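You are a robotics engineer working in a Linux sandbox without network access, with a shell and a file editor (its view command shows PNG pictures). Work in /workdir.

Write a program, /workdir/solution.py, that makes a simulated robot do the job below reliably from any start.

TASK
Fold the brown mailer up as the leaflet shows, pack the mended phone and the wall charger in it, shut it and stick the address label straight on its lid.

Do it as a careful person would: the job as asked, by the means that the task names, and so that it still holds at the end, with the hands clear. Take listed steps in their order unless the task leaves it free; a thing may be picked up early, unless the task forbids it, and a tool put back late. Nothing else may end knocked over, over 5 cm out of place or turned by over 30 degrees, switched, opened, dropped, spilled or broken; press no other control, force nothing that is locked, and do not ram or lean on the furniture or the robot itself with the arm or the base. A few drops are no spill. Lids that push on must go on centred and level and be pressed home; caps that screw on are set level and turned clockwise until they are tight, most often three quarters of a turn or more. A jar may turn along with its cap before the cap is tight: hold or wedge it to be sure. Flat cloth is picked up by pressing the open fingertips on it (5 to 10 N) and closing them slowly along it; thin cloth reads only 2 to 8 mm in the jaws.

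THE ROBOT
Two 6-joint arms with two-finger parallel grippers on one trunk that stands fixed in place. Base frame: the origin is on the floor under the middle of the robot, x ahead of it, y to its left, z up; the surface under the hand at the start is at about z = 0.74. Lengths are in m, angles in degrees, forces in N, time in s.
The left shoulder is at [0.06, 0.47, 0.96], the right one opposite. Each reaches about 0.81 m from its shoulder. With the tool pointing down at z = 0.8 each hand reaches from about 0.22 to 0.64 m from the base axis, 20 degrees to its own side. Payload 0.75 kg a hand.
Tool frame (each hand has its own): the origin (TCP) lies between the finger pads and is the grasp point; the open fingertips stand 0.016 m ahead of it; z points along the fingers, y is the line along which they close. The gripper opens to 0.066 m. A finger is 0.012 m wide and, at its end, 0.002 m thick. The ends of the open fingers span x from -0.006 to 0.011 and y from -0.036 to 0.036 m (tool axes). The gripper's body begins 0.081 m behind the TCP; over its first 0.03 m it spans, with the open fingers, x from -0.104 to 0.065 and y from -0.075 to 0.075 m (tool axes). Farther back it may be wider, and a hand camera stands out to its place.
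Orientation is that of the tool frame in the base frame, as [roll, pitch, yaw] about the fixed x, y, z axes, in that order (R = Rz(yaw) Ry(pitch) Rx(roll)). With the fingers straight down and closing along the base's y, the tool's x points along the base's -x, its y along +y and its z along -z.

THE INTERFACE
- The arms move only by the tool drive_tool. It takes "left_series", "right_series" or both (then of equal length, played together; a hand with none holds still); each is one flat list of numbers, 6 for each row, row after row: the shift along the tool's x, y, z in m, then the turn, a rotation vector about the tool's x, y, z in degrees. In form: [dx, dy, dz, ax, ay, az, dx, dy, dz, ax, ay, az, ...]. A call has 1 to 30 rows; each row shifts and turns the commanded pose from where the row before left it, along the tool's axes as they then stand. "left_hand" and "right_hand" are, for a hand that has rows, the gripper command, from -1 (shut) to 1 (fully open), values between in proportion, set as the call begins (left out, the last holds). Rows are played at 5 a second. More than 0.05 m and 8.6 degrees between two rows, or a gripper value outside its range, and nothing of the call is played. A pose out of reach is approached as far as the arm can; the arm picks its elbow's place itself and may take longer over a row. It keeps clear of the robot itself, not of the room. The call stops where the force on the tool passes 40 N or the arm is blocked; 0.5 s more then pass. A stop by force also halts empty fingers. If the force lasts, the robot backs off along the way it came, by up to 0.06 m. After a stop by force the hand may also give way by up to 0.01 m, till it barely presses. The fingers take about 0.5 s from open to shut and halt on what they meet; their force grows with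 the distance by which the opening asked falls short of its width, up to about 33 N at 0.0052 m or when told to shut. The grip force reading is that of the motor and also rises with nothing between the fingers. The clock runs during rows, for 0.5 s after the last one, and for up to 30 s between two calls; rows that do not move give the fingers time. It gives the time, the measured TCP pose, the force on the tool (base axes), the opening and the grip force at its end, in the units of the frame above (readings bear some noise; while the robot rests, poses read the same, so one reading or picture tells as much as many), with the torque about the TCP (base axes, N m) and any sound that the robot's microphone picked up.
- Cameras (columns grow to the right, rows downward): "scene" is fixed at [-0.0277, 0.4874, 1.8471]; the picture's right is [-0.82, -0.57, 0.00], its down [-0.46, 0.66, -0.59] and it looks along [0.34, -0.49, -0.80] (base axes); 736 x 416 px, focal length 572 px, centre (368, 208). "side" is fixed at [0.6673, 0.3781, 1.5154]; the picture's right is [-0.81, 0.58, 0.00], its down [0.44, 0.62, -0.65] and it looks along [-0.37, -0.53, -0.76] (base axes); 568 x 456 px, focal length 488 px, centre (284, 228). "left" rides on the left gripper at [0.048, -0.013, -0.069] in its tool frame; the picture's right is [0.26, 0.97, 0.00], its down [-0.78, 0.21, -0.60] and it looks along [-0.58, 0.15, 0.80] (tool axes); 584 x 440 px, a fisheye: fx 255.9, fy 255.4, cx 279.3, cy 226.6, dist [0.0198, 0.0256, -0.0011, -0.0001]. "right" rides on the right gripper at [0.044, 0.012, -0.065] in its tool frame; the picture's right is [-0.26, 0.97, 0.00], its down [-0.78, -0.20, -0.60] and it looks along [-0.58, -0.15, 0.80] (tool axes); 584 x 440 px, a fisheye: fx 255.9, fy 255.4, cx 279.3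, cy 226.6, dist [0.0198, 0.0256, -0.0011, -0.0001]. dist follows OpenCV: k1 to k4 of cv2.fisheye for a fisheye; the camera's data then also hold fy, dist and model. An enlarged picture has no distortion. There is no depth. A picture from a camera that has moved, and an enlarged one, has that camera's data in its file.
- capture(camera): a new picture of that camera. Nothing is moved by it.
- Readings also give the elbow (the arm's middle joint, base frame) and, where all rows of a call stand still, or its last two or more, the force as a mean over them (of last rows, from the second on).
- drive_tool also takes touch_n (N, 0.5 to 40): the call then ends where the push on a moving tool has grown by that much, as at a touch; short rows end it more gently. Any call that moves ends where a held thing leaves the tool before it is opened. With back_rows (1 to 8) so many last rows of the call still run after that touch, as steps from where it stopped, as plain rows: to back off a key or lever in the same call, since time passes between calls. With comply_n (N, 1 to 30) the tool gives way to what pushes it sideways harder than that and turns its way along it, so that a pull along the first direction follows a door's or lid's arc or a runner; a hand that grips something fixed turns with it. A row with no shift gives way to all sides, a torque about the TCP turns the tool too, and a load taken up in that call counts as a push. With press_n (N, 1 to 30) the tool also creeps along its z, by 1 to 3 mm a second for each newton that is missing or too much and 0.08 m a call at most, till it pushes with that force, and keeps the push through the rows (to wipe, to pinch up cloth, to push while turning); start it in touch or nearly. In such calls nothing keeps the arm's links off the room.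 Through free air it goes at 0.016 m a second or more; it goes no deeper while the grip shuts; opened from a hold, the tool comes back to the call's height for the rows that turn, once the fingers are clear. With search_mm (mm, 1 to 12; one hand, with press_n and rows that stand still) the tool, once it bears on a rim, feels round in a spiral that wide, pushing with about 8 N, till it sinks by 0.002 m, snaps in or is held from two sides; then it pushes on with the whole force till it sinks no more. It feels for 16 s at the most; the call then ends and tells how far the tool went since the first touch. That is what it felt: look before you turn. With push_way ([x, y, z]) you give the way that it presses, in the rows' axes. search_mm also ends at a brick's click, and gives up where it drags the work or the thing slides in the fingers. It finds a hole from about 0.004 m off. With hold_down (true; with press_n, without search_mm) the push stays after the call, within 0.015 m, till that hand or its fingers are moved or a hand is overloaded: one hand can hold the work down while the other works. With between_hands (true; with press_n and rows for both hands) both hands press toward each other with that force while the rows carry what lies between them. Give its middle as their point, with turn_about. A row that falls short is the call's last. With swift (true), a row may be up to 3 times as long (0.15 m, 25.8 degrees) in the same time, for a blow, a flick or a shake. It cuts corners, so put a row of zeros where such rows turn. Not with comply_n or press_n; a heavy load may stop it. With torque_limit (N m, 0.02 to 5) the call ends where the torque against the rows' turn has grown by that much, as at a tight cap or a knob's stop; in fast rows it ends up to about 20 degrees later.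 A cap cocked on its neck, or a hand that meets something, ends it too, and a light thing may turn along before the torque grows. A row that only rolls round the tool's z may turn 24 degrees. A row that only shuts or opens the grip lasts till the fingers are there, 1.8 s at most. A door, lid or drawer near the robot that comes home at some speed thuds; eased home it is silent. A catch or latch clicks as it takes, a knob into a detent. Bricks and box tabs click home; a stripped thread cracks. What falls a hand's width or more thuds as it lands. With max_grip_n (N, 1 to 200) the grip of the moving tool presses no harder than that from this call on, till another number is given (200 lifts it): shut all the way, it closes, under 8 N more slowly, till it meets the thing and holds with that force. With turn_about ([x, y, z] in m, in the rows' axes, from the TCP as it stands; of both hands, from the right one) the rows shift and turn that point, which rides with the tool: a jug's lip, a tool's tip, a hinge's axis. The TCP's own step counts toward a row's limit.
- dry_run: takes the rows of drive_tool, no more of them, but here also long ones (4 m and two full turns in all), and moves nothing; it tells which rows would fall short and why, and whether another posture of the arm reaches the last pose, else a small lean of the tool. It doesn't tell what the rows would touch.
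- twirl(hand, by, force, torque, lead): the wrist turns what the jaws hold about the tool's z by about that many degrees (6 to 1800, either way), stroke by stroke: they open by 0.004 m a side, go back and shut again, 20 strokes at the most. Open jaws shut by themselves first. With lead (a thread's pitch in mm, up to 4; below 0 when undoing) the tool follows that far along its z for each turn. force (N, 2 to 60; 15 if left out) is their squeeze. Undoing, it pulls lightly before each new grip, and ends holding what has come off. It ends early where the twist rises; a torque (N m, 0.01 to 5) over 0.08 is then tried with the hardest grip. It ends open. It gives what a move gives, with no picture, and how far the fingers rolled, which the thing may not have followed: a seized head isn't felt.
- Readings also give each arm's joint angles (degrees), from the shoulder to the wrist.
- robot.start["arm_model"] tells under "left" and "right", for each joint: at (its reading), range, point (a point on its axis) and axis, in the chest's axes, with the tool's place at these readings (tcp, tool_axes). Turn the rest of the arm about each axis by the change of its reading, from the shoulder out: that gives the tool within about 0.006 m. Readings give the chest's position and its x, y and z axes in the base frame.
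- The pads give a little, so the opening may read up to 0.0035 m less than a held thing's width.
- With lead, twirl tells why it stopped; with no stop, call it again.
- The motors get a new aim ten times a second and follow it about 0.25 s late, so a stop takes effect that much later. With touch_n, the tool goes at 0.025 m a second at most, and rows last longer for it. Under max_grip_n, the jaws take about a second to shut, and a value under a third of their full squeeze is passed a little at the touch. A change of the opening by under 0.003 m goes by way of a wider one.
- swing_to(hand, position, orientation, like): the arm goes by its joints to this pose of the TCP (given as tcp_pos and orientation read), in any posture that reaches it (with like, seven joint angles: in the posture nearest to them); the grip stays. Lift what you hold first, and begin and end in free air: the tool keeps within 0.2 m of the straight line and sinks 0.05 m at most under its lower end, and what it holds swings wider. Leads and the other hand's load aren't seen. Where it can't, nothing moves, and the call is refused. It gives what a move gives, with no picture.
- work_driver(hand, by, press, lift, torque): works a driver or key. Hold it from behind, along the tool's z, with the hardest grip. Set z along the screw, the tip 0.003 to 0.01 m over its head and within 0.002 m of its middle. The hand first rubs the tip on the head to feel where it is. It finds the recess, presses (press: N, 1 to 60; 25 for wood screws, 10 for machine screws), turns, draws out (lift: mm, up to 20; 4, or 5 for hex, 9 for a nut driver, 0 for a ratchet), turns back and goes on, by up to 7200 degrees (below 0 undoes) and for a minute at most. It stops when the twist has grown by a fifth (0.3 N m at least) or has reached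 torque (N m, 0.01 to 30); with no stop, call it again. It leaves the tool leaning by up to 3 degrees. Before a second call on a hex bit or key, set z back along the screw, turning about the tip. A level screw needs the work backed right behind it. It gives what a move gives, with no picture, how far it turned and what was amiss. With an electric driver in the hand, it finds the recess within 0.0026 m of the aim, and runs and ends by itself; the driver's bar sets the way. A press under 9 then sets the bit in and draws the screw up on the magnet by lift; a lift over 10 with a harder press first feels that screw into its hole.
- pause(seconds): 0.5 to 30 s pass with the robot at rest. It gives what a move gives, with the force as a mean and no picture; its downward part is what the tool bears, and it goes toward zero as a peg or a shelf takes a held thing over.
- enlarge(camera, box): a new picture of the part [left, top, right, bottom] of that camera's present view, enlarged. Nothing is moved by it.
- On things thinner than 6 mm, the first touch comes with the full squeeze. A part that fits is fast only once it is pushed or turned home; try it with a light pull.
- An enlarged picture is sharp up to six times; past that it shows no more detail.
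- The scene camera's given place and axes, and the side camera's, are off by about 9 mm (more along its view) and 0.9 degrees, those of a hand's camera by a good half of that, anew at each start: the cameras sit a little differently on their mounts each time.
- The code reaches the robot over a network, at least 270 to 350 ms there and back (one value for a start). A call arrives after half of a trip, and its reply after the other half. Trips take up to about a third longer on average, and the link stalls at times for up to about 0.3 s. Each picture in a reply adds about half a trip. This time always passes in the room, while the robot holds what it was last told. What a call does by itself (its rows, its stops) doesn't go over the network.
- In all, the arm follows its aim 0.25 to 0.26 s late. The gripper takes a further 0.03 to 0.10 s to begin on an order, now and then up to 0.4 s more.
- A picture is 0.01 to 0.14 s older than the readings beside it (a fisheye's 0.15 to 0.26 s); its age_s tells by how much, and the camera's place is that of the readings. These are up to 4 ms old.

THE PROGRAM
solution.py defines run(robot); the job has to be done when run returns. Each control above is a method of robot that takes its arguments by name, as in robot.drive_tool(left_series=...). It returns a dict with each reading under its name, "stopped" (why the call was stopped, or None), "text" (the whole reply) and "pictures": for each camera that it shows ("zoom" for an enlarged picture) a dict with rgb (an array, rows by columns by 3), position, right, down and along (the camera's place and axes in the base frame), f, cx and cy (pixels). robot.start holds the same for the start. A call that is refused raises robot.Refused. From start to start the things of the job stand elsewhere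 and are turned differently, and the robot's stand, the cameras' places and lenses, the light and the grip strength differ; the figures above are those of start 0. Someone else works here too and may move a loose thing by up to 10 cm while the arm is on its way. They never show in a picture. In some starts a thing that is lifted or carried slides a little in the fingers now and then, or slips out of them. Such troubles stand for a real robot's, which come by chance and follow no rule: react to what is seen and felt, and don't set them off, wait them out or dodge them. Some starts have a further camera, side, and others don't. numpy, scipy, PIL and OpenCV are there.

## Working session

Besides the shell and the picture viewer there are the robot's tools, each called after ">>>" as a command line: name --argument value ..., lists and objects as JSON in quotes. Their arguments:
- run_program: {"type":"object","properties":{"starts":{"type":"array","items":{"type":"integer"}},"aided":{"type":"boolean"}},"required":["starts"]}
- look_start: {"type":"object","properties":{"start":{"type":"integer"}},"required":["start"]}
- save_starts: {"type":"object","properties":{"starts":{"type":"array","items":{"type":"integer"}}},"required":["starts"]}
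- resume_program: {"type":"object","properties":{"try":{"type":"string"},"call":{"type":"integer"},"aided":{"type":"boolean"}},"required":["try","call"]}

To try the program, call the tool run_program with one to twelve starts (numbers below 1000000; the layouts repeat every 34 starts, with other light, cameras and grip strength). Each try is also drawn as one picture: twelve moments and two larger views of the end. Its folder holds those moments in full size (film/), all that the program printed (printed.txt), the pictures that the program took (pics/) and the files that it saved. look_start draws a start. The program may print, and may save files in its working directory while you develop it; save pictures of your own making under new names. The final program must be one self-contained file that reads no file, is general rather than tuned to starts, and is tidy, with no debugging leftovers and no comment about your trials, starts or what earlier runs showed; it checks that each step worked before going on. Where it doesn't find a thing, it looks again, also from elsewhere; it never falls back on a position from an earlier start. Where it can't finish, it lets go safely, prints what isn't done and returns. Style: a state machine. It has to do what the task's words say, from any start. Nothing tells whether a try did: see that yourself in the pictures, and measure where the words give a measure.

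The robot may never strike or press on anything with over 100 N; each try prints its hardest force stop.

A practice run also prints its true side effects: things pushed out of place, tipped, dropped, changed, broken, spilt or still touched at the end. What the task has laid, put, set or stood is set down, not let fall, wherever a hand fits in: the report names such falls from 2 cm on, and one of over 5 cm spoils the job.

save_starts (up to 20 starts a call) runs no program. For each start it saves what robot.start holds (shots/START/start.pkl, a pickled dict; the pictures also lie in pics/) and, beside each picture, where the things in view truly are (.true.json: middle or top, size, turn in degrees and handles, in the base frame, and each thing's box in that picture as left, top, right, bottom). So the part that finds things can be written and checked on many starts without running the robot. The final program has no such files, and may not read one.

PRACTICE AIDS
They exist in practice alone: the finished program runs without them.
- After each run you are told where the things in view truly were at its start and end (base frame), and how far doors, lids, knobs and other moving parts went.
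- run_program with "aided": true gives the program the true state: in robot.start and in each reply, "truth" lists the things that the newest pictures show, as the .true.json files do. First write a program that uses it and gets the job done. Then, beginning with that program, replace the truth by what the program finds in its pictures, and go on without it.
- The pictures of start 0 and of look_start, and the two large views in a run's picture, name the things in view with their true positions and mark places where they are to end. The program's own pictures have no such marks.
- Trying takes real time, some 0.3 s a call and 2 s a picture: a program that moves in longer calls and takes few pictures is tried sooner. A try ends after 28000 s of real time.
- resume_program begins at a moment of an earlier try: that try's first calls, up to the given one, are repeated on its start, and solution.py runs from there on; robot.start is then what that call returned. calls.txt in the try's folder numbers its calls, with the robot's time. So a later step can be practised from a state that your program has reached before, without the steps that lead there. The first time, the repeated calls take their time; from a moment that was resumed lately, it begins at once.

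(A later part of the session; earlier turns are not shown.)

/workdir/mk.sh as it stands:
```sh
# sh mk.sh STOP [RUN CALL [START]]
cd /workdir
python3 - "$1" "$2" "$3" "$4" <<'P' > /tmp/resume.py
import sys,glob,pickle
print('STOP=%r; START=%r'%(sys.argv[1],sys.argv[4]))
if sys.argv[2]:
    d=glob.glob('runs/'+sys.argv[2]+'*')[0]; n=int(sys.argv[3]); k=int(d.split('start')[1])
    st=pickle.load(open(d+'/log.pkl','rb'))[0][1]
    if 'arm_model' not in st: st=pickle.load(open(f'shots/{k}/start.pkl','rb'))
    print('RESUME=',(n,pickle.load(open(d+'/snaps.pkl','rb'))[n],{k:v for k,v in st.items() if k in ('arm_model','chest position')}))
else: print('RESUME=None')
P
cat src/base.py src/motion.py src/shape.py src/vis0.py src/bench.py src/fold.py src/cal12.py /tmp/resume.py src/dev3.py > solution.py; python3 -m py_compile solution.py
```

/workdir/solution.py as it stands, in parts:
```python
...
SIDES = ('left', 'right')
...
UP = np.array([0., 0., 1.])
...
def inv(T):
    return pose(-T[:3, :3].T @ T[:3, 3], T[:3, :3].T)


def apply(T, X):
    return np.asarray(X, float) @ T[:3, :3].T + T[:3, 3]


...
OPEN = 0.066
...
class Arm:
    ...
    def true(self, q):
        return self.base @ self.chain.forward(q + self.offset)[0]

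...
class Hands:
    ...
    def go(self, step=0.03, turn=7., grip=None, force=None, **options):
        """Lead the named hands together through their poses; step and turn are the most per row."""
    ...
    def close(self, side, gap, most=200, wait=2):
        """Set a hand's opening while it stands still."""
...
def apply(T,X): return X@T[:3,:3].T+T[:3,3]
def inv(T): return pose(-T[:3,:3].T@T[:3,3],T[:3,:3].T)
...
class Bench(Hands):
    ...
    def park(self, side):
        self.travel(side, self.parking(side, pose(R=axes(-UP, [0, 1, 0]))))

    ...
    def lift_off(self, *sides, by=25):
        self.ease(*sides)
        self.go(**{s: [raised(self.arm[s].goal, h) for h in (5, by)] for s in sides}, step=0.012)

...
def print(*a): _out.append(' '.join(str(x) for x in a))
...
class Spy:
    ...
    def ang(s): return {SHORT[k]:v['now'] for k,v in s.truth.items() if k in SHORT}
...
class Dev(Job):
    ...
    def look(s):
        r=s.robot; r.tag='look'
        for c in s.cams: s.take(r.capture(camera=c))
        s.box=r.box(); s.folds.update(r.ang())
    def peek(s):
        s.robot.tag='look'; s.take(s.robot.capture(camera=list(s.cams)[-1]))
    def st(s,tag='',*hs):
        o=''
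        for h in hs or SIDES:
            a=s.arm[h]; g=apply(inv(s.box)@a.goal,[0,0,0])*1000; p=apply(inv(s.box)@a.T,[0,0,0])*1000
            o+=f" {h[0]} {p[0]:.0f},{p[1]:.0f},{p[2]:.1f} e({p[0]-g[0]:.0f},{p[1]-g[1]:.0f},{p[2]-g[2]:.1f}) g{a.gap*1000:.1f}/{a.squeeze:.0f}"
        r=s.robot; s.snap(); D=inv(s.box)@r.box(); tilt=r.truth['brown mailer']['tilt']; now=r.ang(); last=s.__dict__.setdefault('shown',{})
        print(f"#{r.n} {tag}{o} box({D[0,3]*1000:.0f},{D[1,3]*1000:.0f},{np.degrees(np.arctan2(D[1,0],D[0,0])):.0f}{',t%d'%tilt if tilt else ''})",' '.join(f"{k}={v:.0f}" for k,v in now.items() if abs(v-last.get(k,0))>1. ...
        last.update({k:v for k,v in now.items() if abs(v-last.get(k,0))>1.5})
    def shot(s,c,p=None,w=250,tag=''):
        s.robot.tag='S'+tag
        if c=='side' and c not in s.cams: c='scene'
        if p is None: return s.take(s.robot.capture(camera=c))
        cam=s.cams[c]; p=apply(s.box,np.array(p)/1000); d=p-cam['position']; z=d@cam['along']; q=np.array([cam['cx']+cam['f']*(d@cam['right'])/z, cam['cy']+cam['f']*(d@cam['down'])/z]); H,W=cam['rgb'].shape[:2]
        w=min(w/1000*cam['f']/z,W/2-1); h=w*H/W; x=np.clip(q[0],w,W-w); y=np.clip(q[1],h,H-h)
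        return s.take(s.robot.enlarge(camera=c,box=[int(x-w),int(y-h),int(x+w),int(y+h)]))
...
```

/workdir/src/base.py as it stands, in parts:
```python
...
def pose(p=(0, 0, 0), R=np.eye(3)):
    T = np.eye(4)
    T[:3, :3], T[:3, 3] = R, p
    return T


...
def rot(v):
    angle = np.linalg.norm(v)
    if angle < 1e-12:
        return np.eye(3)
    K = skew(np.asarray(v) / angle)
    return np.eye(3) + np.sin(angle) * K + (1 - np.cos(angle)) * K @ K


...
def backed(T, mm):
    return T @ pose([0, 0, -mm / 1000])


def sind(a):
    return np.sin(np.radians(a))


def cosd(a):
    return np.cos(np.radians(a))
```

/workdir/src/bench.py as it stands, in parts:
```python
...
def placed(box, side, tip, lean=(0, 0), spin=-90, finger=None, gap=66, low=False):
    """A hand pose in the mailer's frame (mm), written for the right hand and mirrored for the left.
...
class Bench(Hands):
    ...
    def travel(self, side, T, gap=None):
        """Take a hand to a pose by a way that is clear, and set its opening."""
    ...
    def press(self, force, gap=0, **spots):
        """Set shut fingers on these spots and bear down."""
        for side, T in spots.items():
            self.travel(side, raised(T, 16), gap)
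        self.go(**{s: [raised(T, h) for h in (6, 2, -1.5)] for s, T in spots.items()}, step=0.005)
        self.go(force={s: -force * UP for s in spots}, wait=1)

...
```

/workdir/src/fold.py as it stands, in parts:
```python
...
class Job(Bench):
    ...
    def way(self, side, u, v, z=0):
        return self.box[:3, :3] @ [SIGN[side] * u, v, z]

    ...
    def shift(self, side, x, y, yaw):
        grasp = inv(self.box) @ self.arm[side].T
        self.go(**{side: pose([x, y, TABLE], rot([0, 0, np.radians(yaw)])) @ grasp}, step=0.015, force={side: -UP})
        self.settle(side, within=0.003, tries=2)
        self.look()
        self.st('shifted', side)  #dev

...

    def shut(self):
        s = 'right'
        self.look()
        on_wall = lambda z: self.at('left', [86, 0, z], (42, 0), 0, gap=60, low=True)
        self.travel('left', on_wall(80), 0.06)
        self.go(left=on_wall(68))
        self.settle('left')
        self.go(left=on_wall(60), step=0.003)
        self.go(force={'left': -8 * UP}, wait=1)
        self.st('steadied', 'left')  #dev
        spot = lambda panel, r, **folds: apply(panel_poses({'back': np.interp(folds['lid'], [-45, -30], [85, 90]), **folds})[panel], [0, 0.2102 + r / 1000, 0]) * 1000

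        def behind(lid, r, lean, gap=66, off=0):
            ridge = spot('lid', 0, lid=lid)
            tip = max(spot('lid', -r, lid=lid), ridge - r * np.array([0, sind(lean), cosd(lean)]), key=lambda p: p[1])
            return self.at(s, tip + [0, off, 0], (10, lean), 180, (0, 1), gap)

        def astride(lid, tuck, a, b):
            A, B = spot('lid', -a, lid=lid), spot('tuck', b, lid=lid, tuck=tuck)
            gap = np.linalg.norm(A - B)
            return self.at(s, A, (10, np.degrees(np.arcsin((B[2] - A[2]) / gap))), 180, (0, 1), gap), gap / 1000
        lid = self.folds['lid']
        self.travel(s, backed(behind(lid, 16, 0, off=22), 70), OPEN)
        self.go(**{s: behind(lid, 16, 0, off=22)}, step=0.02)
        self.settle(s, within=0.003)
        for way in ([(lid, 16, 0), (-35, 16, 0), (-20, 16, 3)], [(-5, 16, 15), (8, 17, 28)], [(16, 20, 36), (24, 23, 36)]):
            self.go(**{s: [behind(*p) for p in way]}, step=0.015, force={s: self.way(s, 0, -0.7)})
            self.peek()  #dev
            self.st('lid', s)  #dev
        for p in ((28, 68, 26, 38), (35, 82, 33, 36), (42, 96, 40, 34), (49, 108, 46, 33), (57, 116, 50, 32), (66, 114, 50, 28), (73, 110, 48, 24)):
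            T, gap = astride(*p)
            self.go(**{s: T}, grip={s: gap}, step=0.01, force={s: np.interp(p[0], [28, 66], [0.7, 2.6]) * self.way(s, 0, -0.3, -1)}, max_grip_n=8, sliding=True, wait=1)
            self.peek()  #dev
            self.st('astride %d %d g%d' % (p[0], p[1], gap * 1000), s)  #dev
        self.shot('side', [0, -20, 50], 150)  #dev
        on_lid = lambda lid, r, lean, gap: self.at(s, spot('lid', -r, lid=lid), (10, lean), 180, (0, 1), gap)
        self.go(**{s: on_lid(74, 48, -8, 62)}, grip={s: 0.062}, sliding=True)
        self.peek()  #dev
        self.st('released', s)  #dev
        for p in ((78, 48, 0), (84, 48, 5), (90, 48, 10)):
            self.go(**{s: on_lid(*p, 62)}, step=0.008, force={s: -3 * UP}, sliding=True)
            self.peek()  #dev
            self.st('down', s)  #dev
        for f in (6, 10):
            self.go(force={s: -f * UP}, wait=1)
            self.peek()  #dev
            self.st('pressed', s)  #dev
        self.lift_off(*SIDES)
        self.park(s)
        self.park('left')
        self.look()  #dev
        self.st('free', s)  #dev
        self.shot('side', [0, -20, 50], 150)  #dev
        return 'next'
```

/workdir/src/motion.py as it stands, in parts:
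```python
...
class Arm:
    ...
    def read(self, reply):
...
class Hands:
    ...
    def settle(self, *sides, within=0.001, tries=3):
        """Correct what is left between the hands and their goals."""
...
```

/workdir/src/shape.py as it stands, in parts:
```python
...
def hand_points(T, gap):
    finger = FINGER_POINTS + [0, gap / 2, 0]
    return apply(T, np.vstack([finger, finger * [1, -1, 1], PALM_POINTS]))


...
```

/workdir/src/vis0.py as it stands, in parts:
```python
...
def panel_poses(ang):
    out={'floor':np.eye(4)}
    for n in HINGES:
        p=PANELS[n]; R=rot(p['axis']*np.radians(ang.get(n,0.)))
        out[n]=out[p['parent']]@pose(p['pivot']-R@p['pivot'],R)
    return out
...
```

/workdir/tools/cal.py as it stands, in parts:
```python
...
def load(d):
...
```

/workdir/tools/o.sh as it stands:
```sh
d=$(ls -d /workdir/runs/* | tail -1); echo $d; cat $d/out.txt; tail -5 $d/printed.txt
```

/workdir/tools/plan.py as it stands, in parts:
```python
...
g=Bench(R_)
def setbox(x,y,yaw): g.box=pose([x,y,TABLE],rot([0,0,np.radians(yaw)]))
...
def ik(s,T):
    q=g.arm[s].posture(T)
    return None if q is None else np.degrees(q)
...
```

>>> resume_program --try "runs/063_start12" --call 528 --aided true

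```text
start 12: the program ran to its end; ended at 745 s after 50 calls; force stops 0; side effects: none; picture: runs/067_start12/film.png
truly, at the start (base frame, m): brown mailer middle [0.332, -0.066, 0.741], turned -85.0 degrees; mended phone middle [0.288, -0.341, 0.748], turned -37.0 degrees; brown mailer inside top [0.336, -0.066, 0.743], turned -85.0 degrees; wall charger middle [0.555, -0.262, 0.749], turned -54.0 degrees; address label middle [0.515, 0.187, 0.815], turned -56.0 degrees; brown mailer left outer wall middle [0.321, 0.051, 0.741], turned to -0.0 degrees (shut 90.0, open 0.0); brown mailer left wall top middle [0.318, 0.084, 0.741], turned to -0.0 degrees (shut 90.0, open 0.0); brown mailer left back ear middle [0.401, 0.048, 0.741], turned to 0.0 degrees (shut 90.0, open 0.0); brown mailer left inner wall middle [0.315, 0.116, 0.741], turned to -0.0 degrees (shut 90.0, open 0.0); brown mailer left front ear middle [0.243, 0.034, 0.741], turned to -0.0 degrees (shut 90.0, open 0.0); brown mailer left lid wing middle [0.483, 0.046, 0.741], turned to 0.0 degrees (shut 90.0, open 0.0); brown mailer back wall middle [0.412, -0.059, 0.741], turned to -0.0 degrees (shut 90.0, open 0.0); brown mailer front wall middle [0.251, -0.073, 0.741], turned to 0.0 degrees (shut 90.0, open 0.0); brown mailer right inner wall middle [0.348, -0.248, 0.741], turned to -0.0 degrees (shut 90.0, open 0.0); brown mailer right wall top middle [0.345, -0.217, 0.741], turned to -0.0 degrees (shut 90.0, open 0.0); brown mailer right outer wall middle [0.342, -0.184, 0.741], turned to -0.0 degrees (shut 90.0, open 0.0)
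truly, at the end (base frame, m): brown mailer middle [0.332, -0.024, 0.741], turned -89.0 degrees; mended phone middle [0.335, -0.024, 0.751], turned -89.0 degrees; brown mailer inside top [0.336, -0.024, 0.743], turned -89.0 degrees; wall charger middle [0.335, -0.023, 0.768], turned -88.0 degrees; address label middle [0.515, 0.187, 0.815], turned -56.0 degrees; brown mailer right wall top middle [0.333, -0.11, 0.801], turned to 89.9 degrees (shut 90.0, open 0.0); black plug middle [0.261, 0.322, 0.746], turned 180.0 degrees; brown mailer right front ear middle [0.301, -0.11, 0.772], turned to 89.4 degrees (shut 90.0, open 0.0); brown mailer right outer wall middle [0.333, -0.113, 0.771], turned to 89.5 degrees (shut 90.0, open 0.0); brown mailer right inner wall middle [0.333, -0.106, 0.772], turned to 89.4 degrees (shut 90.0, open 0.0); white plug middle [0.316, 0.357, 0.744], turned 180.0 degrees; brown mailer right lid wing middle [0.334, -0.099, 0.777], turned to 96.4 degrees (shut 90.0, open 0.0); brown mailer right back ear middle [0.362, -0.109, 0.769], turned to 89.4 degrees (shut 90.0, open 0.0); brown mailer left wall top middle [0.33, 0.061, 0.801], turned to 89.5 degrees (shut 90.0, open 0.0); brown mailer left front ear middle [0.298, 0.06, 0.772], turned to 89.4 degrees (shut 90.0, open 0.0); yellow plug middle [0.361, 0.384, 0.746], turned 180.0 degrees
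truly, parts that move: brown mailer left outer wall turns from 90 (shut) to 0 (open) degrees: -0 at the start, -0 to 89.5 on the way, 89.5 at the end; brown mailer left wall top turns from 90 (shut) to 0 (open) degrees: -0 at the start, -0 to 89.6 on the way, 89.5 at the end; brown mailer left back ear turns from 90 (shut) to 0 (open) degrees: 0 at the start, 0 to 89.5 on the way, 89.5 at the end; brown mailer left inner wall turns from 90 (shut) to 0 (open) degrees: -0 at the start, -0 to 89.8 on the way, 89.8 at the end; brown mailer left front ear turns from 90 (shut) to 0 (open) degrees: -0 at the start, -0 to 89.4 on the way, 89.4 at the end; brown mailer left lid wing turns from 90 (shut) to 0 (open) degrees: 0 at the start, 0 to 90.7 on the way, 90.7 at the end; brown mailer back wall turns from 90 (shut) to 0 (open) degrees: -0 at the start, -0 to 91.3 on the way, 91.3 at the end; brown mailer front wall turns from 90 (shut) to 0 (open) degrees: 0 at the start, 0 to 85.9 on the way, 83.6 at the end
```

```bash
cd /workdir; sh tools/o.sh; python3 tools/mont.py - : 2 600
```

```text
/workdir/runs/067_start12
== #528 shut
#535 steadied l -88,-1,60.2 e(-2,-1,-3.2) g59.7/0 box(1,0,-0) 
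#540 lid r 0,52,142.0 e(-0,-1,2.7) g66.2/0 box(1,0,-0) back=86 lid=-11
#542 lid r 2,12,160.9 e(-0,0,3.5) g66.1/1 box(1,0,-0) lid=14
#544 lid r 3,-4,152.4 e(-0,1,2.6) g66.2/0 box(1,0,-0) lid=28
#546 astride 28 68 g54 r 2,-6,138.3 e(1,2,2.8) g55.1/0 box(1,0,-0) back=88 lid=29
#548 astride 35 82 g53 r 1,-11,124.2 e(-0,1,3.2) g55.2/0 box(1,0,-0) lid=35 tuck=80
#550 astride 42 96 g51 r -2,-15,110.6 e(-2,-2,2.9) g49.7/1 box(1,0,-0) lid=43 tuck=89
#552 astride 49 108 g49 r -3,-18,100.4 e(-3,-5,4.2) g49.3/1 box(1,0,-0) lid=49 tuck=96
#554 astride 57 116 g48 r -4,-19,90.2 e(-4,-5,4.3) g46.7/3 box(1,0,-0) lid=56 tuck=105
#556 astride 66 114 g48 r -5,-22,81.8 e(-4,-5,4.4) g48.2/2 box(1,0,-0) lid=63 tuck=102
#558 astride 73 110 g47 r -3,-23,75.1 e(-2,-2,3.8) g54.6/4 box(1,0,-0) front=84 lid=65
#561 released r -2,-26,73.6 e(-1,3,1.9) g62.7/1 box(1,0,-0) lid=68 tuck=100
#563 down r -1,-28,73.7 e(-1,2,1.3) g62.5/0 box(1,0,-0) lid=73
#565 down r -1,-29,70.6 e(-1,2,0.8) g62.3/0 box(1,0,-0) lid=80 tuck=96
#567 down r -0,-29,67.1 e(-1,1,0.2) g62.2/0 box(1,0,-0) lid=87 tuck=91
#569 pressed r 1,-29,64.2 e(-0,1,-2.7) g62.2/0 box(1,0,-0) lid=91 tuck=88
#571 pressed r 1,-29,64.0 e(-0,2,-2.9) g62.1/0 box(1,0,-0) 
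#577 free r 218,-41,170.1 e(2,5,0.1) g62.3/0 box(0,0,-0) back=91
== #578 next {'outerL': 90, 'topL': 90, 'bearL': 90, 'innerL': 90, 'fearL': 89, 'wingL': 91, 'back': 91, 'front': 84, 'innerR': 89, 'topR': 90, 'outerR': 90, 'fearR': 89, 'bearR': 89, 'lid': 91, 'wingR': 96, 'tuck': 88}
2
```

View /workdir/view/a.png

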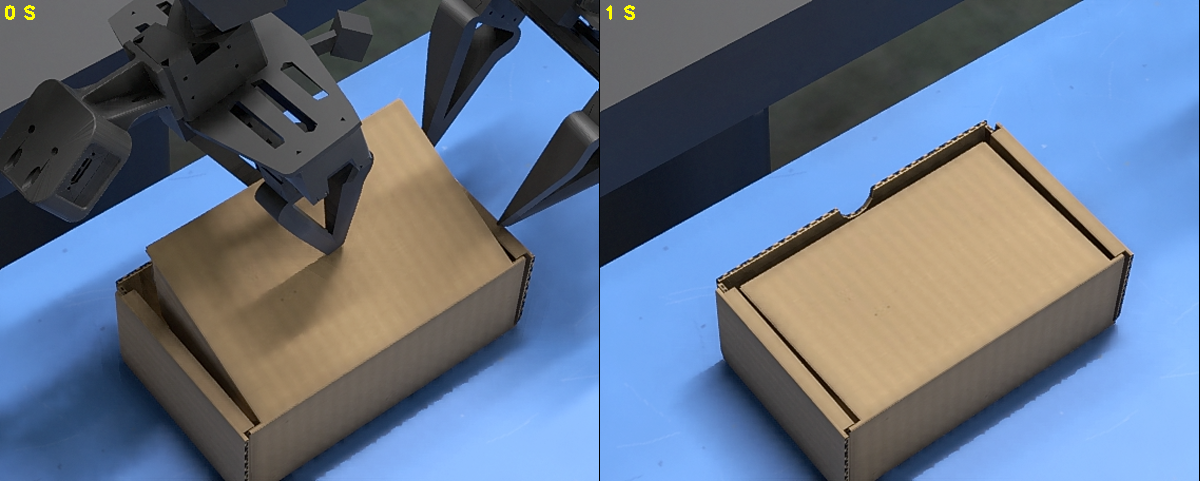

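```bash
cd /workdir
python3 - <<'E'
import pickle
L=pickle.load(open('runs/067_start12/log.pkl','rb'))
for e in L[-14:-8]:
    if len(e)>2 and e[2]=='drive_tool': print([k for k in e[1] if not k.startswith(('left_','right_'))], e[1]['right_force'])
t=[x for x in L[-3][1]['truth']]
for x in pickle.load(open('shots/12/start.pkl','rb')).get('truth',[]): print(x)
import json,glob
for f in glob.glob('shots/12/pics/*.true.json'):
    for x in json.load(open(f))['things']:
        if 'label' in x['name'] or 'feed' in x['name']: print(f,x)
E
sh mk.sh next 067 571 probe; cat >> solution.py <<'E'
def probe(self):
    s='right'
    self.lift_off(s,by=15)
    self.look(); self.st('off',s)
    at=lambda z,lean,gap=64: self.at(s,[25,0,z],(10,lean),180,(0,1),gap)
    self.go(**{s:at(78,-10)},grip={s:.064})
    self.go(**{s:at(63,-10)},step=.005)
    self.go(force={s:-6*UP},wait=1)
    self.peek(); self.st('on',s)
    self.go(**{s:at(62,-10,52)},grip={s:.046},max_grip_n=5,wait=4,sliding=True)
    self.peek(); self.st('squeezed',s)
    self.close(s,OPEN)
    self.peek(); self.st('open',s)
    self.lift_off(*SIDES)
    self.park(s); self.park('left')
    self.look(); self.st('free',s)
    for i in range(2):
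        self.robot.pause(seconds=30); self.look(); print(self.robot.ang())
    self.shot('side',[0,-20,50],150)
    lab=self.robot.truth['address label']; p=apply(inv(self.box),lab['centre'])*1000
    self.shot('side',p,100); self.shot('scene',p,100)
    print(lab)
    return 'next'
Dev.probe=probe
E
```

```text
['stopped', 'text', 't', "right joints allow a turn about the tool's z of", 'chest position', 'chest axes', 'truth', 'pictures'] [-5.1, -6.5, 4.6]
['stopped', 'text', 't', "right joints allow a turn about the tool's z of", 'chest position', 'chest axes', 'truth', 'pictures'] [-4.4, -4.0, 4.8]
['stopped', 'text', 't', "right joints allow a turn about the tool's z of", 'chest position', 'chest axes', 'truth', 'pictures'] [-5.6, -3.7, 7.3]
shots/12/pics/000_side.true.json {'name': 'address label', 'centre': [0.515, 0.187, 0.815], 'size': [0.052, 0.074, 0.0], 'yaw': -56.0, 'tilt': 0, 'foot_top_z': [0.815, 0.816], 'box': [422, 191, 462, 221]}
shots/12/pics/000_scene.true.json {'name': 'address label', 'centre': [0.515, 0.187, 0.815], 'size': [0.052, 0.074, 0.0], 'yaw': -56.0, 'tilt': 0, 'foot_top_z': [0.815, 0.816]}
shots/12/pics/000_right.true.json {'name': 'address label', 'centre': [0.515, 0.187, 0.815], 'size': [0.052, 0.074, 0.0], 'yaw': -56.0, 'tilt': 0, 'foot_top_z': [0.815, 0.816], 'box': [517, 148, 536, 167]}
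shots/12/pics/000_left.true.json {'name': 'address label', 'centre': [0.515, 0.187, 0.815], 'size': [0.052, 0.074, 0.0], 'yaw': -56.0, 'tilt': 0, 'foot_top_z': [0.815, 0.816], 'box': [293, 230, 335, 274]}
```

>>> resume_program --try "runs/067_start12" --call 571 --aided true

```text
start 12: the program ran to its end; ended at 821 s after 27 calls; force stops 0; side effects: none; picture: runs/068_start12/film.png
truly, at the start (base frame, m): brown mailer middle [0.332, -0.066, 0.741], turned -85.0 degrees; mended phone middle [0.288, -0.341, 0.748], turned -37.0 degrees; brown mailer inside top [0.336, -0.066, 0.743], turned -85.0 degrees; wall charger middle [0.555, -0.262, 0.749], turned -54.0 degrees; address label middle [0.515, 0.187, 0.815], turned -56.0 degrees; brown mailer left outer wall middle [0.321, 0.051, 0.741], turned to -0.0 degrees (shut 90.0, open 0.0); brown mailer left wall top middle [0.318, 0.084, 0.741], turned to -0.0 degrees (shut 90.0, open 0.0); brown mailer left back ear middle [0.401, 0.048, 0.741], turned to 0.0 degrees (shut 90.0, open 0.0); brown mailer left inner wall middle [0.315, 0.116, 0.741], turned to -0.0 degrees (shut 90.0, open 0.0); brown mailer left front ear middle [0.243, 0.034, 0.741], turned to -0.0 degrees (shut 90.0, open 0.0); brown mailer left lid wing middle [0.483, 0.046, 0.741], turned to 0.0 degrees (shut 90.0, open 0.0); brown mailer back wall middle [0.412, -0.059, 0.741], turned to -0.0 degrees (shut 90.0, open 0.0); brown mailer front wall middle [0.251, -0.073, 0.741], turned to 0.0 degrees (shut 90.0, open 0.0); brown mailer right inner wall middle [0.348, -0.248, 0.741], turned to -0.0 degrees (shut 90.0, open 0.0); brown mailer right wall top middle [0.345, -0.217, 0.741], turned to -0.0 degrees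 (shut 90.0, open 0.0); brown mailer right outer wall middle [0.342, -0.184, 0.741], turned to -0.0 degrees (shut 90.0, open 0.0)
truly, at the end (base frame, m): brown mailer middle [0.351, -0.033, 0.741], turned -83.0 degrees; mended phone middle [0.351, -0.031, 0.751], turned -84.0 degrees; brown mailer inside top [0.355, -0.032, 0.743], turned -83.0 degrees; wall charger middle [0.351, -0.031, 0.768], turned -82.0 degrees; address label middle [0.515, 0.187, 0.815], turned -56.0 degrees; brown mailer right lid wing middle [0.359, -0.107, 0.819], turned to 96.4 degrees (shut 90.0, open 0.0); brown mailer right wall top middle [0.361, -0.117, 0.801], turned to 89.9 degrees (shut 90.0, open 0.0); black plug middle [0.261, 0.322, 0.746], turned 180.0 degrees; brown mailer right front ear middle [0.332, -0.121, 0.77], turned to 89.4 degrees (shut 90.0, open 0.0); brown mailer right outer wall middle [0.362, -0.121, 0.771], turned to 89.5 degrees (shut 90.0, open 0.0); brown mailer right inner wall middle [0.361, -0.114, 0.772], turned to 89.4 degrees (shut 90.0, open 0.0); white plug middle [0.316, 0.357, 0.744], turned 180.0 degrees; brown mailer tuck flap middle [0.304, -0.039, 0.859], turned to 64.8 degrees (shut 90.0, open 0.0); brown mailer right back ear middle [0.39, -0.114, 0.769], turned to 89.5 degrees (shut 90.0, open 0.0); brown mailer left lid wing middle [0.34, 0.043, 0.819], turned to 90.7 degrees (shut 90.0, open 0.0); brown mailer left wall top middle [0.34, 0.052, 0.801], turned to 89.5 degrees (shut 90.0, open 0.0)
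truly, parts that move: brown mailer left outer wall turns from 90 (shut) to 0 (open) degrees: -0 at the start, -0 to 89.6 on the way, 89.5 at the end; brown mailer left wall top turns from 90 (shut) to 0 (open) degrees: -0 at the start, -0 to 89.6 on the way, 89.5 at the end; brown mailer left back ear turns from 90 (shut) to 0 (open) degrees: 0 at the start, 0 to 89.5 on the way, 89.4 at the end; brown mailer left inner wall turns from 90 (shut) to 0 (open) degrees: -0 at the start, -0 to 89.8 on the way, 89.8 at the end; brown mailer left front ear turns from 90 (shut) to 0 (open) degrees: -0 at the start, -0 to 89.4 on the way, 89.4 at the end; brown mailer left lid wing turns from 90 (shut) to 0 (open) degrees: 0 at the start, 0 to 90.7 on the way, 90.7 at the end; brown mailer back wall turns from 90 (shut) to 0 (open) degrees: -0 at the start, -0 to 91.3 on the way, 91.3 at the end; brown mailer front wall turns from 90 (shut) to 0 (open) degrees: 0 at the start, 0 to 87.9 on the way, 87.9 at the end
```

```bash
cd /workdir; sh tools/o.sh; python3 tools/mont.py - : 2 600
```

```text
/workdir/runs/068_start12
== #571 probe
#575 off r -4,-21,94.6 e(-4,8,15.7) g62.0/0 box(0,0,0) front=86 lid=60 tuck=57
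#579 on r 24,-27,66.7 e(-0,5,9.1) g62.0/1 box(9,5,3) lid=79 tuck=66
#581 squeezed r 24,-22,66.2 e(-0,4,8.6) g49.9/2 box(10,9,4) front=88 lid=82 tuck=64
#583 open r 24,-21,66.1 e(-0,5,8.5) g66.1/0 box(10,15,5) lid=80
#589 free r 200,-68,180.1 e(2,18,10.1) g66.2/0 box(0,0,0) back=91 lid=46
{'outerL': 89.5, 'topL': 89.5, 'bearL': 89.4, 'innerL': 89.8, 'fearL': 89.4, 'wingL': 90.7, 'back': 91.3, 'front': 87.9, 'innerR': 89.4, 'topR': 89.9, 'outerR': 89.5, 'fearR': 89.4, 'bearR': 89.5, 'lid': 45.7, 'wingR': 96.4, 'tuck': 64.8}
{'outerL': 89.5, 'topL': 89.5, 'bearL': 89.4, 'innerL': 89.8, 'fearL': 89.4, 'wingL': 90.7, 'back': 91.3, 'front': 87.9, 'innerR': 89.4, 'topR': 89.9, 'outerR': 89.5, 'fearR': 89.4, 'bearR': 89.5, 'lid': 45.7, 'wingR': 96.4, 'tuck': 64.8}
{'name': 'address label', 'centre': [0.515, 0.187, 0.815], 'size': [0.052, 0.074, 0.0], 'yaw': -56.0, 'tilt': 0, 'foot_top_z': [0.815, 0.816]}
== #598 next {'outerL': 90, 'topL': 90, 'bearL': 89, 'innerL': 90, 'fearL': 89, 'wingL': 91, 'back': 91, 'front': 88, 'innerR': 89, 'topR': 90, 'outerR': 90, 'fearR': 89, 'bearR': 90, 'lid': 46, 'wingR': 96, 'tuck': 65}
3
```

View /workdir/view/a.png

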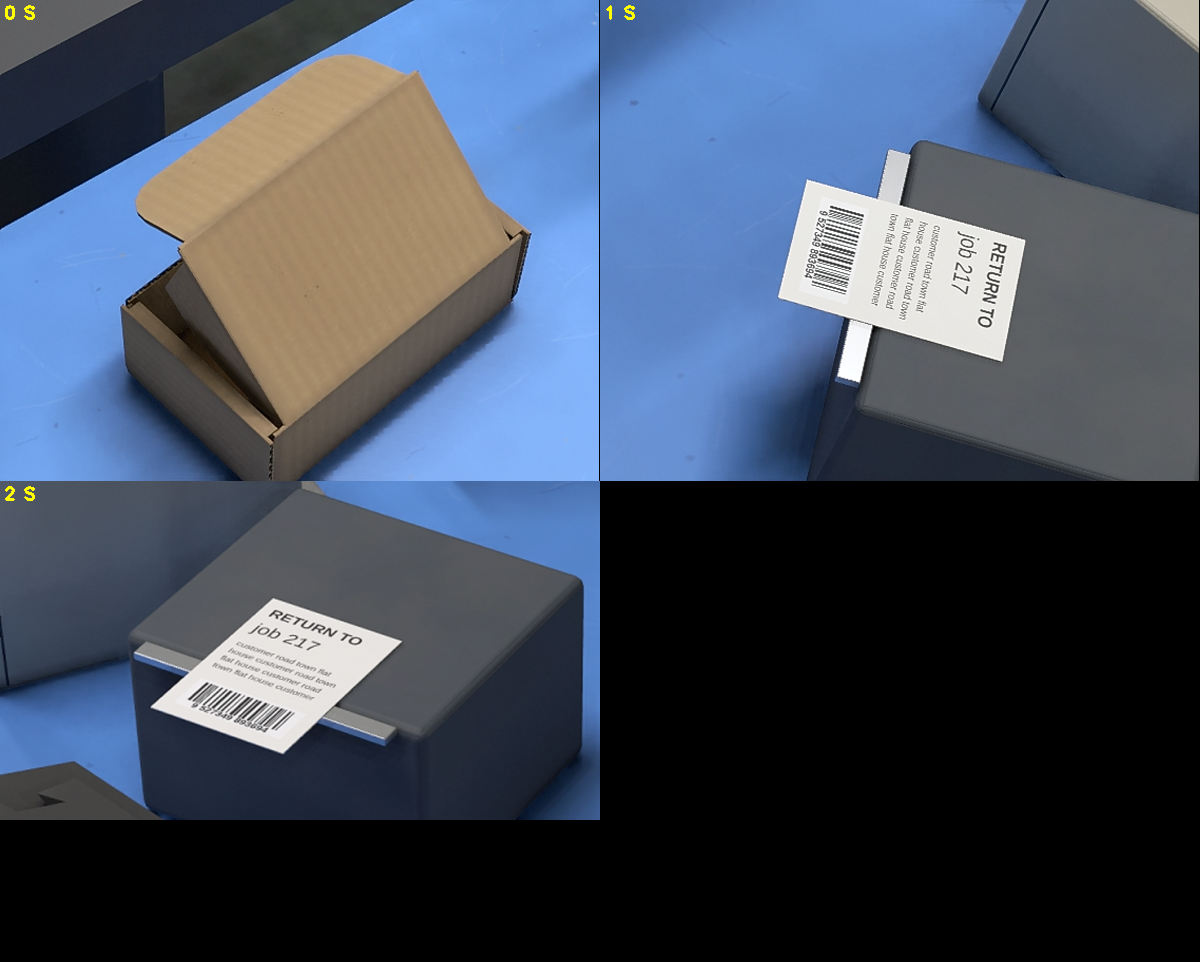

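```bash
cd /workdir; python3 - <<'E'
import pickle
L=pickle.load(open('runs/068_start12/log.pkl','rb'))
r=L[0][1]; print(r['t'],r['right_tcp_pos'],[(t['name'],t.get('now')) for t in r['truth'] if 'now' in t and ('lid' in t['name'] or 'tuck' in t['name'] or 'front w' in t['name'])])
for e in L[1:4]:
    r=e[1]; print(e[2],r.get('t'),r.get('right_tcp_pos'),[(t['name'][13:],t.get('now')) for t in r['truth'] if 'now' in t and ('lid' in t['name'] or 'tuck' in t['name'] or 'front w' in t['name'])])
L=pickle.load(open('runs/067_start12/log.pkl','rb'))
for e in L[42:47]:
    r=e[1]; print(e[2],r.get('t'),r.get('right_tcp_pos'),[(t['name'][13:],t.get('now')) for t in r['truth'] if 'now' in t and ('lid' in t['name'] or 'tuck' in t['name'] or 'front w' in t['name'])])
E
sed -n 552,574p runs/067_start12/calls.txt | cut -c1-170; echo; sed -n 552,574p runs/068_start12/calls.txt | cut -c1-170
```

```text
731.4 [0.3081, -0.0301, 0.823] [('brown mailer lid', 82.5), ('brown mailer left lid wing', 90.7), ('brown mailer tuck flap', 53.2), ('brown mailer front wall', 85.9), ('brown mailer right lid wing', 96.4)]
drive_tool 732.5 [0.3125, -0.0268, 0.8272] [('lid', 76.4), ('left lid wing', 90.7), ('tuck flap', 53.2), ('front wall', 85.9), ('right lid wing', 96.4)]
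drive_tool 734.0 [0.315, -0.0269, 0.8445] [('left lid wing', 90.7), ('lid', 60.8), ('tuck flap', 56.1), ('right lid wing', 96.4), ('front wall', 85.9)]
capture None None [('left lid wing', 90.7), ('lid', 60.6), ('tuck flap', 56.6), ('right lid wing', 96.4), ('front wall', 85.9)]
drive_tool 731.5 [0.3059, -0.0312, 0.8151] [('lid', 91.4), ('left lid wing', 90.7), ('tuck flap', 88.0), ('front wall', 83.6), ('right lid wing', 96.4)]
capture None None [('lid', 91.4), ('left lid wing', 90.7), ('tuck flap', 88.0), ('front wall', 83.6), ('right lid wing', 96.4)]
drive_tool 732.9 [0.3063, -0.0308, 0.8151] [('lid', 91.4), ('left lid wing', 90.7), ('tuck flap', 88.0), ('front wall', 83.6), ('right lid wing', 96.4)]
drive_tool 734.3 [0.3085, -0.0291, 0.8452] [('lid', 91.4), ('left lid wing', 90.7), ('tuck flap', 88.0), ('front wall', 83.6), ('right lid wing', 96.4)]
drive_tool 738.2 [0.298, -0.2466, 0.9253] [('left lid wing', 90.7), ('lid', 91.4), ('tuck flap', 88.0), ('front wall', 83.6), ('right lid wing', 96.4)]
552 715.6 s capture
553 717.7 s drive_tool
554 718.0 s capture
555 719.4 s drive_tool
556 719.7 s capture
557 721.6 s drive_tool
558 721.9 s capture
559 722.3 s enlarge
560 723.5 s drive_tool
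561 723.8 s capture
562 725.2 s drive_tool
563 725.5 s capture
564 726.6 s drive_tool
565 726.9 s capture
566 728.1 s drive_tool
567 728.4 s capture
568 729.8 s drive_tool
569 730.1 s capture
570 731.5 s drive_tool
571 731.7 s capture
572 732.9 s drive_tool
573 734.3 s drive_tool
574 738.2 s drive_tool

552 715.6 s capture
553 717.7 s drive_tool
554 717.9 s capture
555 719.0 s drive_tool
556 719.3 s capture
557 721.2 s drive_tool
558 721.5 s capture
559 721.9 s enlarge
560 723.1 s drive_tool
561 723.4 s capture
562 724.8 s drive_tool
563 725.1 s capture
564 726.2 s drive_tool
565 726.5 s capture
566 727.7 s drive_tool
567 728.0 s capture
568 729.4 s drive_tool
569 729.7 s capture
570 731.1 s drive_tool
571 731.4 s capture
572 732.5 s drive_tool
573 734.0 s drive_tool
574 734.3 s capture
```

```bash
cd /workdir
cat tools/lay.py | head -30; python3 - <<'E'
exec(open('/workdir/tools/plan.py').read())
import json,glob
def things(k):
    d={}
    for f in glob.glob(f'shots/{k}/pics/*.true.json'):
        for t in json.load(open(f))['things']: d[t['name']]=t
    return d
for p in (35,45):
  for spin in (0,180):
    o=[]
    for k in range(34):
        t=things(k).get('address label')
        if not t: continue
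        F=pose(t['centre'],rot([0,0,np.radians(t['yaw'])]))
        for back in (0,35):
            T=placed(F,'left',[0,-29-back,0],(0,-(90-p)),spin); q=ik('left',T); P=hand_points(T,.024); low=P[P[:,2]<.862]
            o.append((*(q if q is not None else [np.nan]*6),low[:,0].min()*1000))
    o=np.array(o); print(p,spin,'fail',np.isnan(o[:,0]).sum(),'of',len(o),np.nanmin(o,0),np.nanmax(o,0),(o[:,6]<180).sum())
for x,y,yaw in ((.33,-.03,-90),(.36,-.03,-90),(.36,0,-105),(.36,0,-120)):
    setbox(x,y,yaw)
    for p in (35,45):
        for spin in (0,180):
            T=g.at('left',[-15,-29,64],(0,-(90-p)),spin); P=hand_points(T,.01); low=P[P[:,2]<.862]; print(x,y,yaw,p,spin,ik('left',T),round(low[:,0].min()*1000))
E
```

```text
import json,glob,numpy as np,cv2
exec(open('/workdir/tools/plan.py').read())
def things(k):
    out={}
    for f in glob.glob(f'/workdir/shots/{k}/pics/*.true.json'):
        for t in json.load(open(f))['things']: out[t['name']]=t
    return out
if __name__=='__main__':
    S=260; cells=[]
    for k in range(34):
        im=np.full((170,S,3),255,np.uint8); P=lambda X:np.column_stack([S/2-(np.array(X)[:,1]-.02)*250,170-(np.array(X)[:,0]-.1)*250]).astype(np.int32)
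        th=things(k)
        for n,t in th.items():
            if n=='brown mailer':
                B=pose([*t['centre'][:2],.74],rot([0,0,np.radians(t['yaw'])]))
                for p in PANELS.values(): cv2.fillPoly(im,[P(apply(B,np.column_stack([p['poly'],0*p['poly'][:,0]])))],(120,170,210))
        for n,t in th.items():
            if 'mailer' in n or 'size' not in t: continue
            c=t.get('centre',t.get('top')); B=pose(c,rot([0,0,np.radians(t.get('yaw',0))])); a,b=np.array(t['size'][:2])/2
            col=(255,0,0) if 'phone' in n else (0,160,0) if 'charger' in n else (0,0,255) if 'label' in n else (90,90,90)
            cv2.polylines(im,[P(apply(B,[[a,b,0],[a,-b,0],[-a,-b,0],[-a,b,0]]))],True,col,1)
        for x in (.2,.4,.6):
            for y in (-.4,-.2,0,.2,.4): cv2.circle(im,tuple(P([[x,y]])[0]),1,(0,0,0),-1)
        cv2.putText(im,str(k),(3,14),0,.5,(0,0,0),1); cv2.rectangle(im,(0,0),(S-1,169),(0,0,0),1); cells.append(im)
    while len(cells)%6: cells.append(cells[0]*0)
    cv2.imwrite('/workdir/view/a.png',np.vstack([np.hstack(cells[i:i+6]) for i in range(0,len(cells),6)]))
    for n,t in things(12).items():
        if 'mailer ' not in n: print(n,{k:v for k,v in t.items() if k not in('name','box')})
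35 0 fail 3 of 68 [   0.   13.   82. -164.   28.   32.  142.] [ 74.  46. 174. 171.  74. 107. 438.] 4
35 180 fail 2 of 68 [  -1.   13.   84. -166.   28. -147.  147.] [ 74.  45. 174. 172.  73. -72. 439.] 5
45 0 fail 3 of 68 [   2.   -1.   82. -156.   12.   22.  151.] [ 69.  43. 170. 171.  68. 130. 440.] 3
45 180 fail 1 of 68 [   1.   -1.   84. -159.   12. -157.  149.] [ 69.  42. 169. 169.  67. -48. 441.] 3
0.33 -0.03 -90 35 0 [ 83.  52.  72. -63.  66.  26.] 160
0.33 -0.03 -90 35 180 [  83.   51.   74.  -63.   65. -153.] 160
0.33 -0.03 -90 45 0 [ 80.  50.  71. -52.  63.  17.] 169
0.33 -0.03 -90 45 180 [  80.   49.   73.  -52.   62. -162.] 169
0.36 -0.03 -90 35 0 [ 80.  53.  70. -64.  64.  24.] 190
0.36 -0.03 -90 35 180 [  80.   52.   72.  -64.   63. -155.] 190
0.36 -0.03 -90 45 0 [ 77.  51.  69. -52.  61.  14.] 199
0.36 -0.03 -90 45 180 [  77.   50.   71.  -53.   60. -165.] 199
0.36 0 -105 35 0 [ 77.  41.  96. -81.  47.  35.] 174
0.36 0 -105 35 180 [  77.   40.   98.  -82.   47. -144.] 182
0.36 0 -105 45 0 [ 75.  39.  93. -65.  42.  18.] 194
0.36 0 -105 45 180 [  74.   38.   95.  -66.   42. -161.] 193
0.36 0 -120 35 0 [  74.   35.  108. -104.   36.   46.] 170
0.36 0 -120 35 180 [  73.   35.  110. -106.   35. -133.] 187
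0.36 0 -120 45 0 [ 71.  33. 104. -80.  28.  20.] 201
0.36 0 -120 45 180 [  71.   33.  105.  -81.   28. -159.] 198
```

```bash
cd /workdir; python3 - <<'E'
s=open('src/fold.py').read()
i=s.index("    def shut(self):")
s=s[:i]+'''    def shut(self):
        s = 'right'
        self.look()
        if self.folds['lid'] > 85:
            return 'label'
        on_wall = lambda z: self.at('left', [86, 0, z], (42, 0), 0, gap=60, low=True)
        self.travel('left', on_wall(80), 0.06)
        self.go(left=on_wall(68))
        self.settle('left')
        self.go(left=on_wall(60), step=0.003)
        self.go(force={'left': -8 * UP}, wait=1)
        self.st('steadied', 'left')  #dev
        spot = lambda panel, r, **folds: apply(panel_poses({'back': np.interp(folds['lid'], [-45, -30], [85, 89]), **folds})[panel], [0.02, 0.2102 + r / 1000, 0]) * 1000

        def behind(lid, r, lean, gap=66, off=0):
            ridge = spot('lid', 0, lid=lid)
            tip = max(spot('lid', -r, lid=lid), ridge - r * np.array([0, sind(lean), cosd(lean)]), key=lambda p: p[1])
            return self.at(s, tip + [0, off, 0], (10, lean), 180, (0, 1), gap)

        def astride(lid, tuck, a, b):
            A, B = spot('lid', -a, lid=lid), spot('tuck', b, lid=lid, tuck=tuck)
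            gap = np.linalg.norm(A - B)
            return self.at(s, A, (10, np.degrees(np.arcsin((B[2] - A[2]) / gap))), 180, (0, 1), gap), gap / 1000
        lid = self.folds['lid']
        stages = [(28, 68, 26, 38), (35, 82, 33, 36), (42, 96, 40, 35), (49, 108, 46, 34), (57, 116, 50, 34), (66, 114, 51, 32), (74, 108, 49, 24), (80, 102, 47, 15)]
        if lid < 20:
            self.travel(s, backed(behind(lid, 16, 0, off=22), 70), OPEN)
            self.go(**{s: behind(lid, 16, 0, off=22)}, step=0.02)
            self.settle(s, within=0.003)
            self.go(**{s: [behind(*p) for p in [(lid, 16, 0), (-35, 16, 0), (-20, 16, 3), (-5, 16, 15), (8, 17, 28), (16, 20, 36), (24, 23, 36)]]}, step=0.015, force={s: self.way(s, 0, -0.7)})
        else:
            T, gap = astride(lid, self.folds['tuck'], 30, 38)
            self.travel(s, backed(T, 30), OPEN)
            self.go(**{s: T}, grip={s: gap}, step=0.01)
            stages = [(max(lid, p[0]), *p[1:]) for p in stages[1:]]
        for p in stages:
            T, gap = astride(*p)
            self.go(**{s: T}, grip={s: gap}, step=0.01, force={s: np.interp(p[0], [28, 66], [0.7, 2.8]) * self.way(s, 0, -0.1, -1)}, max_grip_n=12, sliding=True, wait=1)
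            self.peek()  #dev
            self.st('astride %d %d g%d' % (p[0], p[1], gap * 1000), s)  #dev
        on_lid = lambda lid, r, lean, gap=66: self.at(s, spot('lid', -r, lid=lid), (10, lean), 180, (0, 1), gap)
        self.go(**{s: on_lid(82, 47, 0)}, grip={s: OPEN}, sliding=True)
        self.peek()  #dev
        self.st('released', s)  #dev
        self.go(**{s: on_lid(91, 47, 0)}, step=0.004, force={s: -7 * UP}, sliding=True, wait=1)
        self.peek()  #dev
        self.st('pressed', s)  #dev
        self.go(**{s: on_lid(91, 47, -9)}, turn=4)
        self.go(**{s: on_lid(91, 47, -9, 54)}, grip={s: 0.048}, max_grip_n=5, wait=5, sliding=True)
        self.peek()  #dev
        self.st('squared', s)  #dev
        self.close(s, OPEN)
        self.lift_off(*SIDES)
        self.park(s)
        self.park('left')
        self.look()  #dev
        self.st('free', s)  #dev
        self.shot('side', [0, -20, 50], 150)  #dev
        return 'shut'

    def label(self):
        s, o = 'left', 'right'
        self.look()
        self.press(5, gap=0.06, **{o: self.at(o, [0, 0, 62], (0, 0), -90, low=True)})
        self.shift(o, .37, -.02, -95)
        self.lift_off(o)
        self.park(o)
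        return 'take_label'

    def take_label(self):
        s = 'left'
        self.look()
        t = self.robot.truth['address label']  #dev
        F = pose(t['centre'], rot([0, 0, np.radians(t['yaw'])]))
        at = lambda back, up=0: placed(F, s, [0, -28 - back, up], (0, -50), 0)
        self.travel(s, at(30, 30), 0.024)
        self.go(**{s: at(24)})
        self.settle(s)
        self.go(**{s: at(0)}, step=0.008)
        self.settle(s)
        where = lambda: apply(inv(self.box), self.arm[s].T[:3, 3]) * 1000  #dev
        self.shot('side', where(), 80)  #dev
        self.close(s, 0, wait=4)
        self.st('pinched', s)  #dev
        self.shot('side', where(), 80)  #dev
        self.shot(s)  #dev
        self.go(**{s: [at(2, 8), at(6, 25)]}, step=0.005)
        self.shot('side', where(), 80)  #dev
        self.go(**{s: at(20, 80)}, step=0.01)
        self.st('lifted', s)  #dev
        self.shot('side', where(), 80)  #dev
        self.shot(s)  #dev
        print(self.robot.truth['address label'], self.arm[s].T[:3, 3])  #dev
        return 'next'
'''
open('src/fold.py','w').write(s)
E
sh mk.sh next 063 528 shut
```

```text
(no output)
```

>>> resume_program --try "runs/063_start12" --call 528 --aided true

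```text
start 12: the program ran to its end; ended at 781 s after 75 calls; force stops 0; side effects: rp label is still touched; picture: runs/069_start12/film.png
truly, at the start (base frame, m): brown mailer middle [0.332, -0.066, 0.741], turned -85.0 degrees; mended phone middle [0.288, -0.341, 0.748], turned -37.0 degrees; brown mailer inside top [0.336, -0.066, 0.743], turned -85.0 degrees; wall charger middle [0.555, -0.262, 0.749], turned -54.0 degrees; address label middle [0.515, 0.187, 0.815], turned -56.0 degrees; brown mailer left outer wall middle [0.321, 0.051, 0.741], turned to -0.0 degrees (shut 90.0, open 0.0); brown mailer left wall top middle [0.318, 0.084, 0.741], turned to -0.0 degrees (shut 90.0, open 0.0); brown mailer left back ear middle [0.401, 0.048, 0.741], turned to 0.0 degrees (shut 90.0, open 0.0); brown mailer left inner wall middle [0.315, 0.116, 0.741], turned to -0.0 degrees (shut 90.0, open 0.0); brown mailer left front ear middle [0.243, 0.034, 0.741], turned to -0.0 degrees (shut 90.0, open 0.0); brown mailer left lid wing middle [0.483, 0.046, 0.741], turned to 0.0 degrees (shut 90.0, open 0.0); brown mailer back wall middle [0.412, -0.059, 0.741], turned to -0.0 degrees (shut 90.0, open 0.0); brown mailer front wall middle [0.251, -0.073, 0.741], turned to 0.0 degrees (shut 90.0, open 0.0); brown mailer right inner wall middle [0.348, -0.248, 0.741], turned to -0.0 degrees (shut 90.0, open 0.0); brown mailer right wall top middle [0.345, -0.217, 0.741], turned to -0.0 degrees (shut 90.0, open 0.0); brown mailer right outer wall middle [0.342, -0.184, 0.741], turned to -0.0 degrees (shut 90.0, open 0.0)
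truly, at the end (base frame, m): address label middle [0.495, 0.174, 0.877], turned -55.0 degrees; label feeder middle [0.552, 0.213, 0.777], turned -55.0 degrees; brown mailer right wall top middle [0.334, -0.109, 0.801], turned to 89.5 degrees (shut 90.0, open 0.0); brown mailer left wall top middle [0.332, 0.062, 0.801], turned to 89.5 degrees (shut 90.0, open 0.0); brown mailer right outer wall middle [0.334, -0.112, 0.771], turned to 89.5 degrees (shut 90.0, open 0.0); brown mailer left outer wall middle [0.331, 0.065, 0.771], turned to 89.5 degrees (shut 90.0, open 0.0); brown mailer left inner wall middle [0.332, 0.058, 0.772], turned to 89.8 degrees (shut 90.0, open 0.0); brown mailer right lid wing middle [0.337, -0.098, 0.778], turned to 96.4 degrees (shut 90.0, open 0.0); brown mailer left front ear middle [0.302, 0.061, 0.77], turned to 89.4 degrees (shut 90.0, open 0.0); brown mailer back wall middle [0.385, -0.023, 0.771], turned to 89.5 degrees (shut 90.0, open 0.0); brown mailer lid middle [0.335, -0.024, 0.799], turned to 91.8 degrees (shut 90.0, open 0.0); boot logger middle [0.515, 0.369, 0.788], turned -90.0 degrees; brown mailer tuck flap middle [0.285, -0.024, 0.772], turned to 87.6 degrees (shut 90.0, open 0.0); brown mailer front wall middle [0.281, -0.024, 0.771], turned to 89.2 degrees (shut 90.0, open 0.0); white plug middle [0.316, 0.357, 0.744], turned 180.0 degrees; yellow plug middle [0.361, 0.384, 0.746], turned 180.0 degrees
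truly, parts that move: brown mailer left outer wall turns from 90 (shut) to 0 (open) degrees: -0 at the start, -0 to 90.1 on the way, 89.5 at the end; brown mailer left wall top turns from 90 (shut) to 0 (open) degrees: -0 at the start, -0 to 89.6 on the way, 89.5 at the end; brown mailer left back ear turns from 90 (shut) to 0 (open) degrees: 0 at the start, 0 to 89.6 on the way, 89.4 at the end; brown mailer left inner wall turns from 90 (shut) to 0 (open) degrees: -0 at the start, -0 to 89.8 on the way, 89.8 at the end; brown mailer left front ear turns from 90 (shut) to 0 (open) degrees: -0 at the start, -0 to 89.6 on the way, 89.4 at the end; brown mailer left lid wing turns from 90 (shut) to 0 (open) degrees: 0 at the start, 0 to 90.7 on the way, 90.7 at the end; brown mailer back wall turns from 90 (shut) to 0 (open) degrees: -0 at the start, -0 to 89.5 on the way, 89.5 at the end; brown mailer front wall turns from 90 (shut) to 0 (open) degrees: 0 at the start, 0 to 91.3 on the way, 89.2 at the end
```

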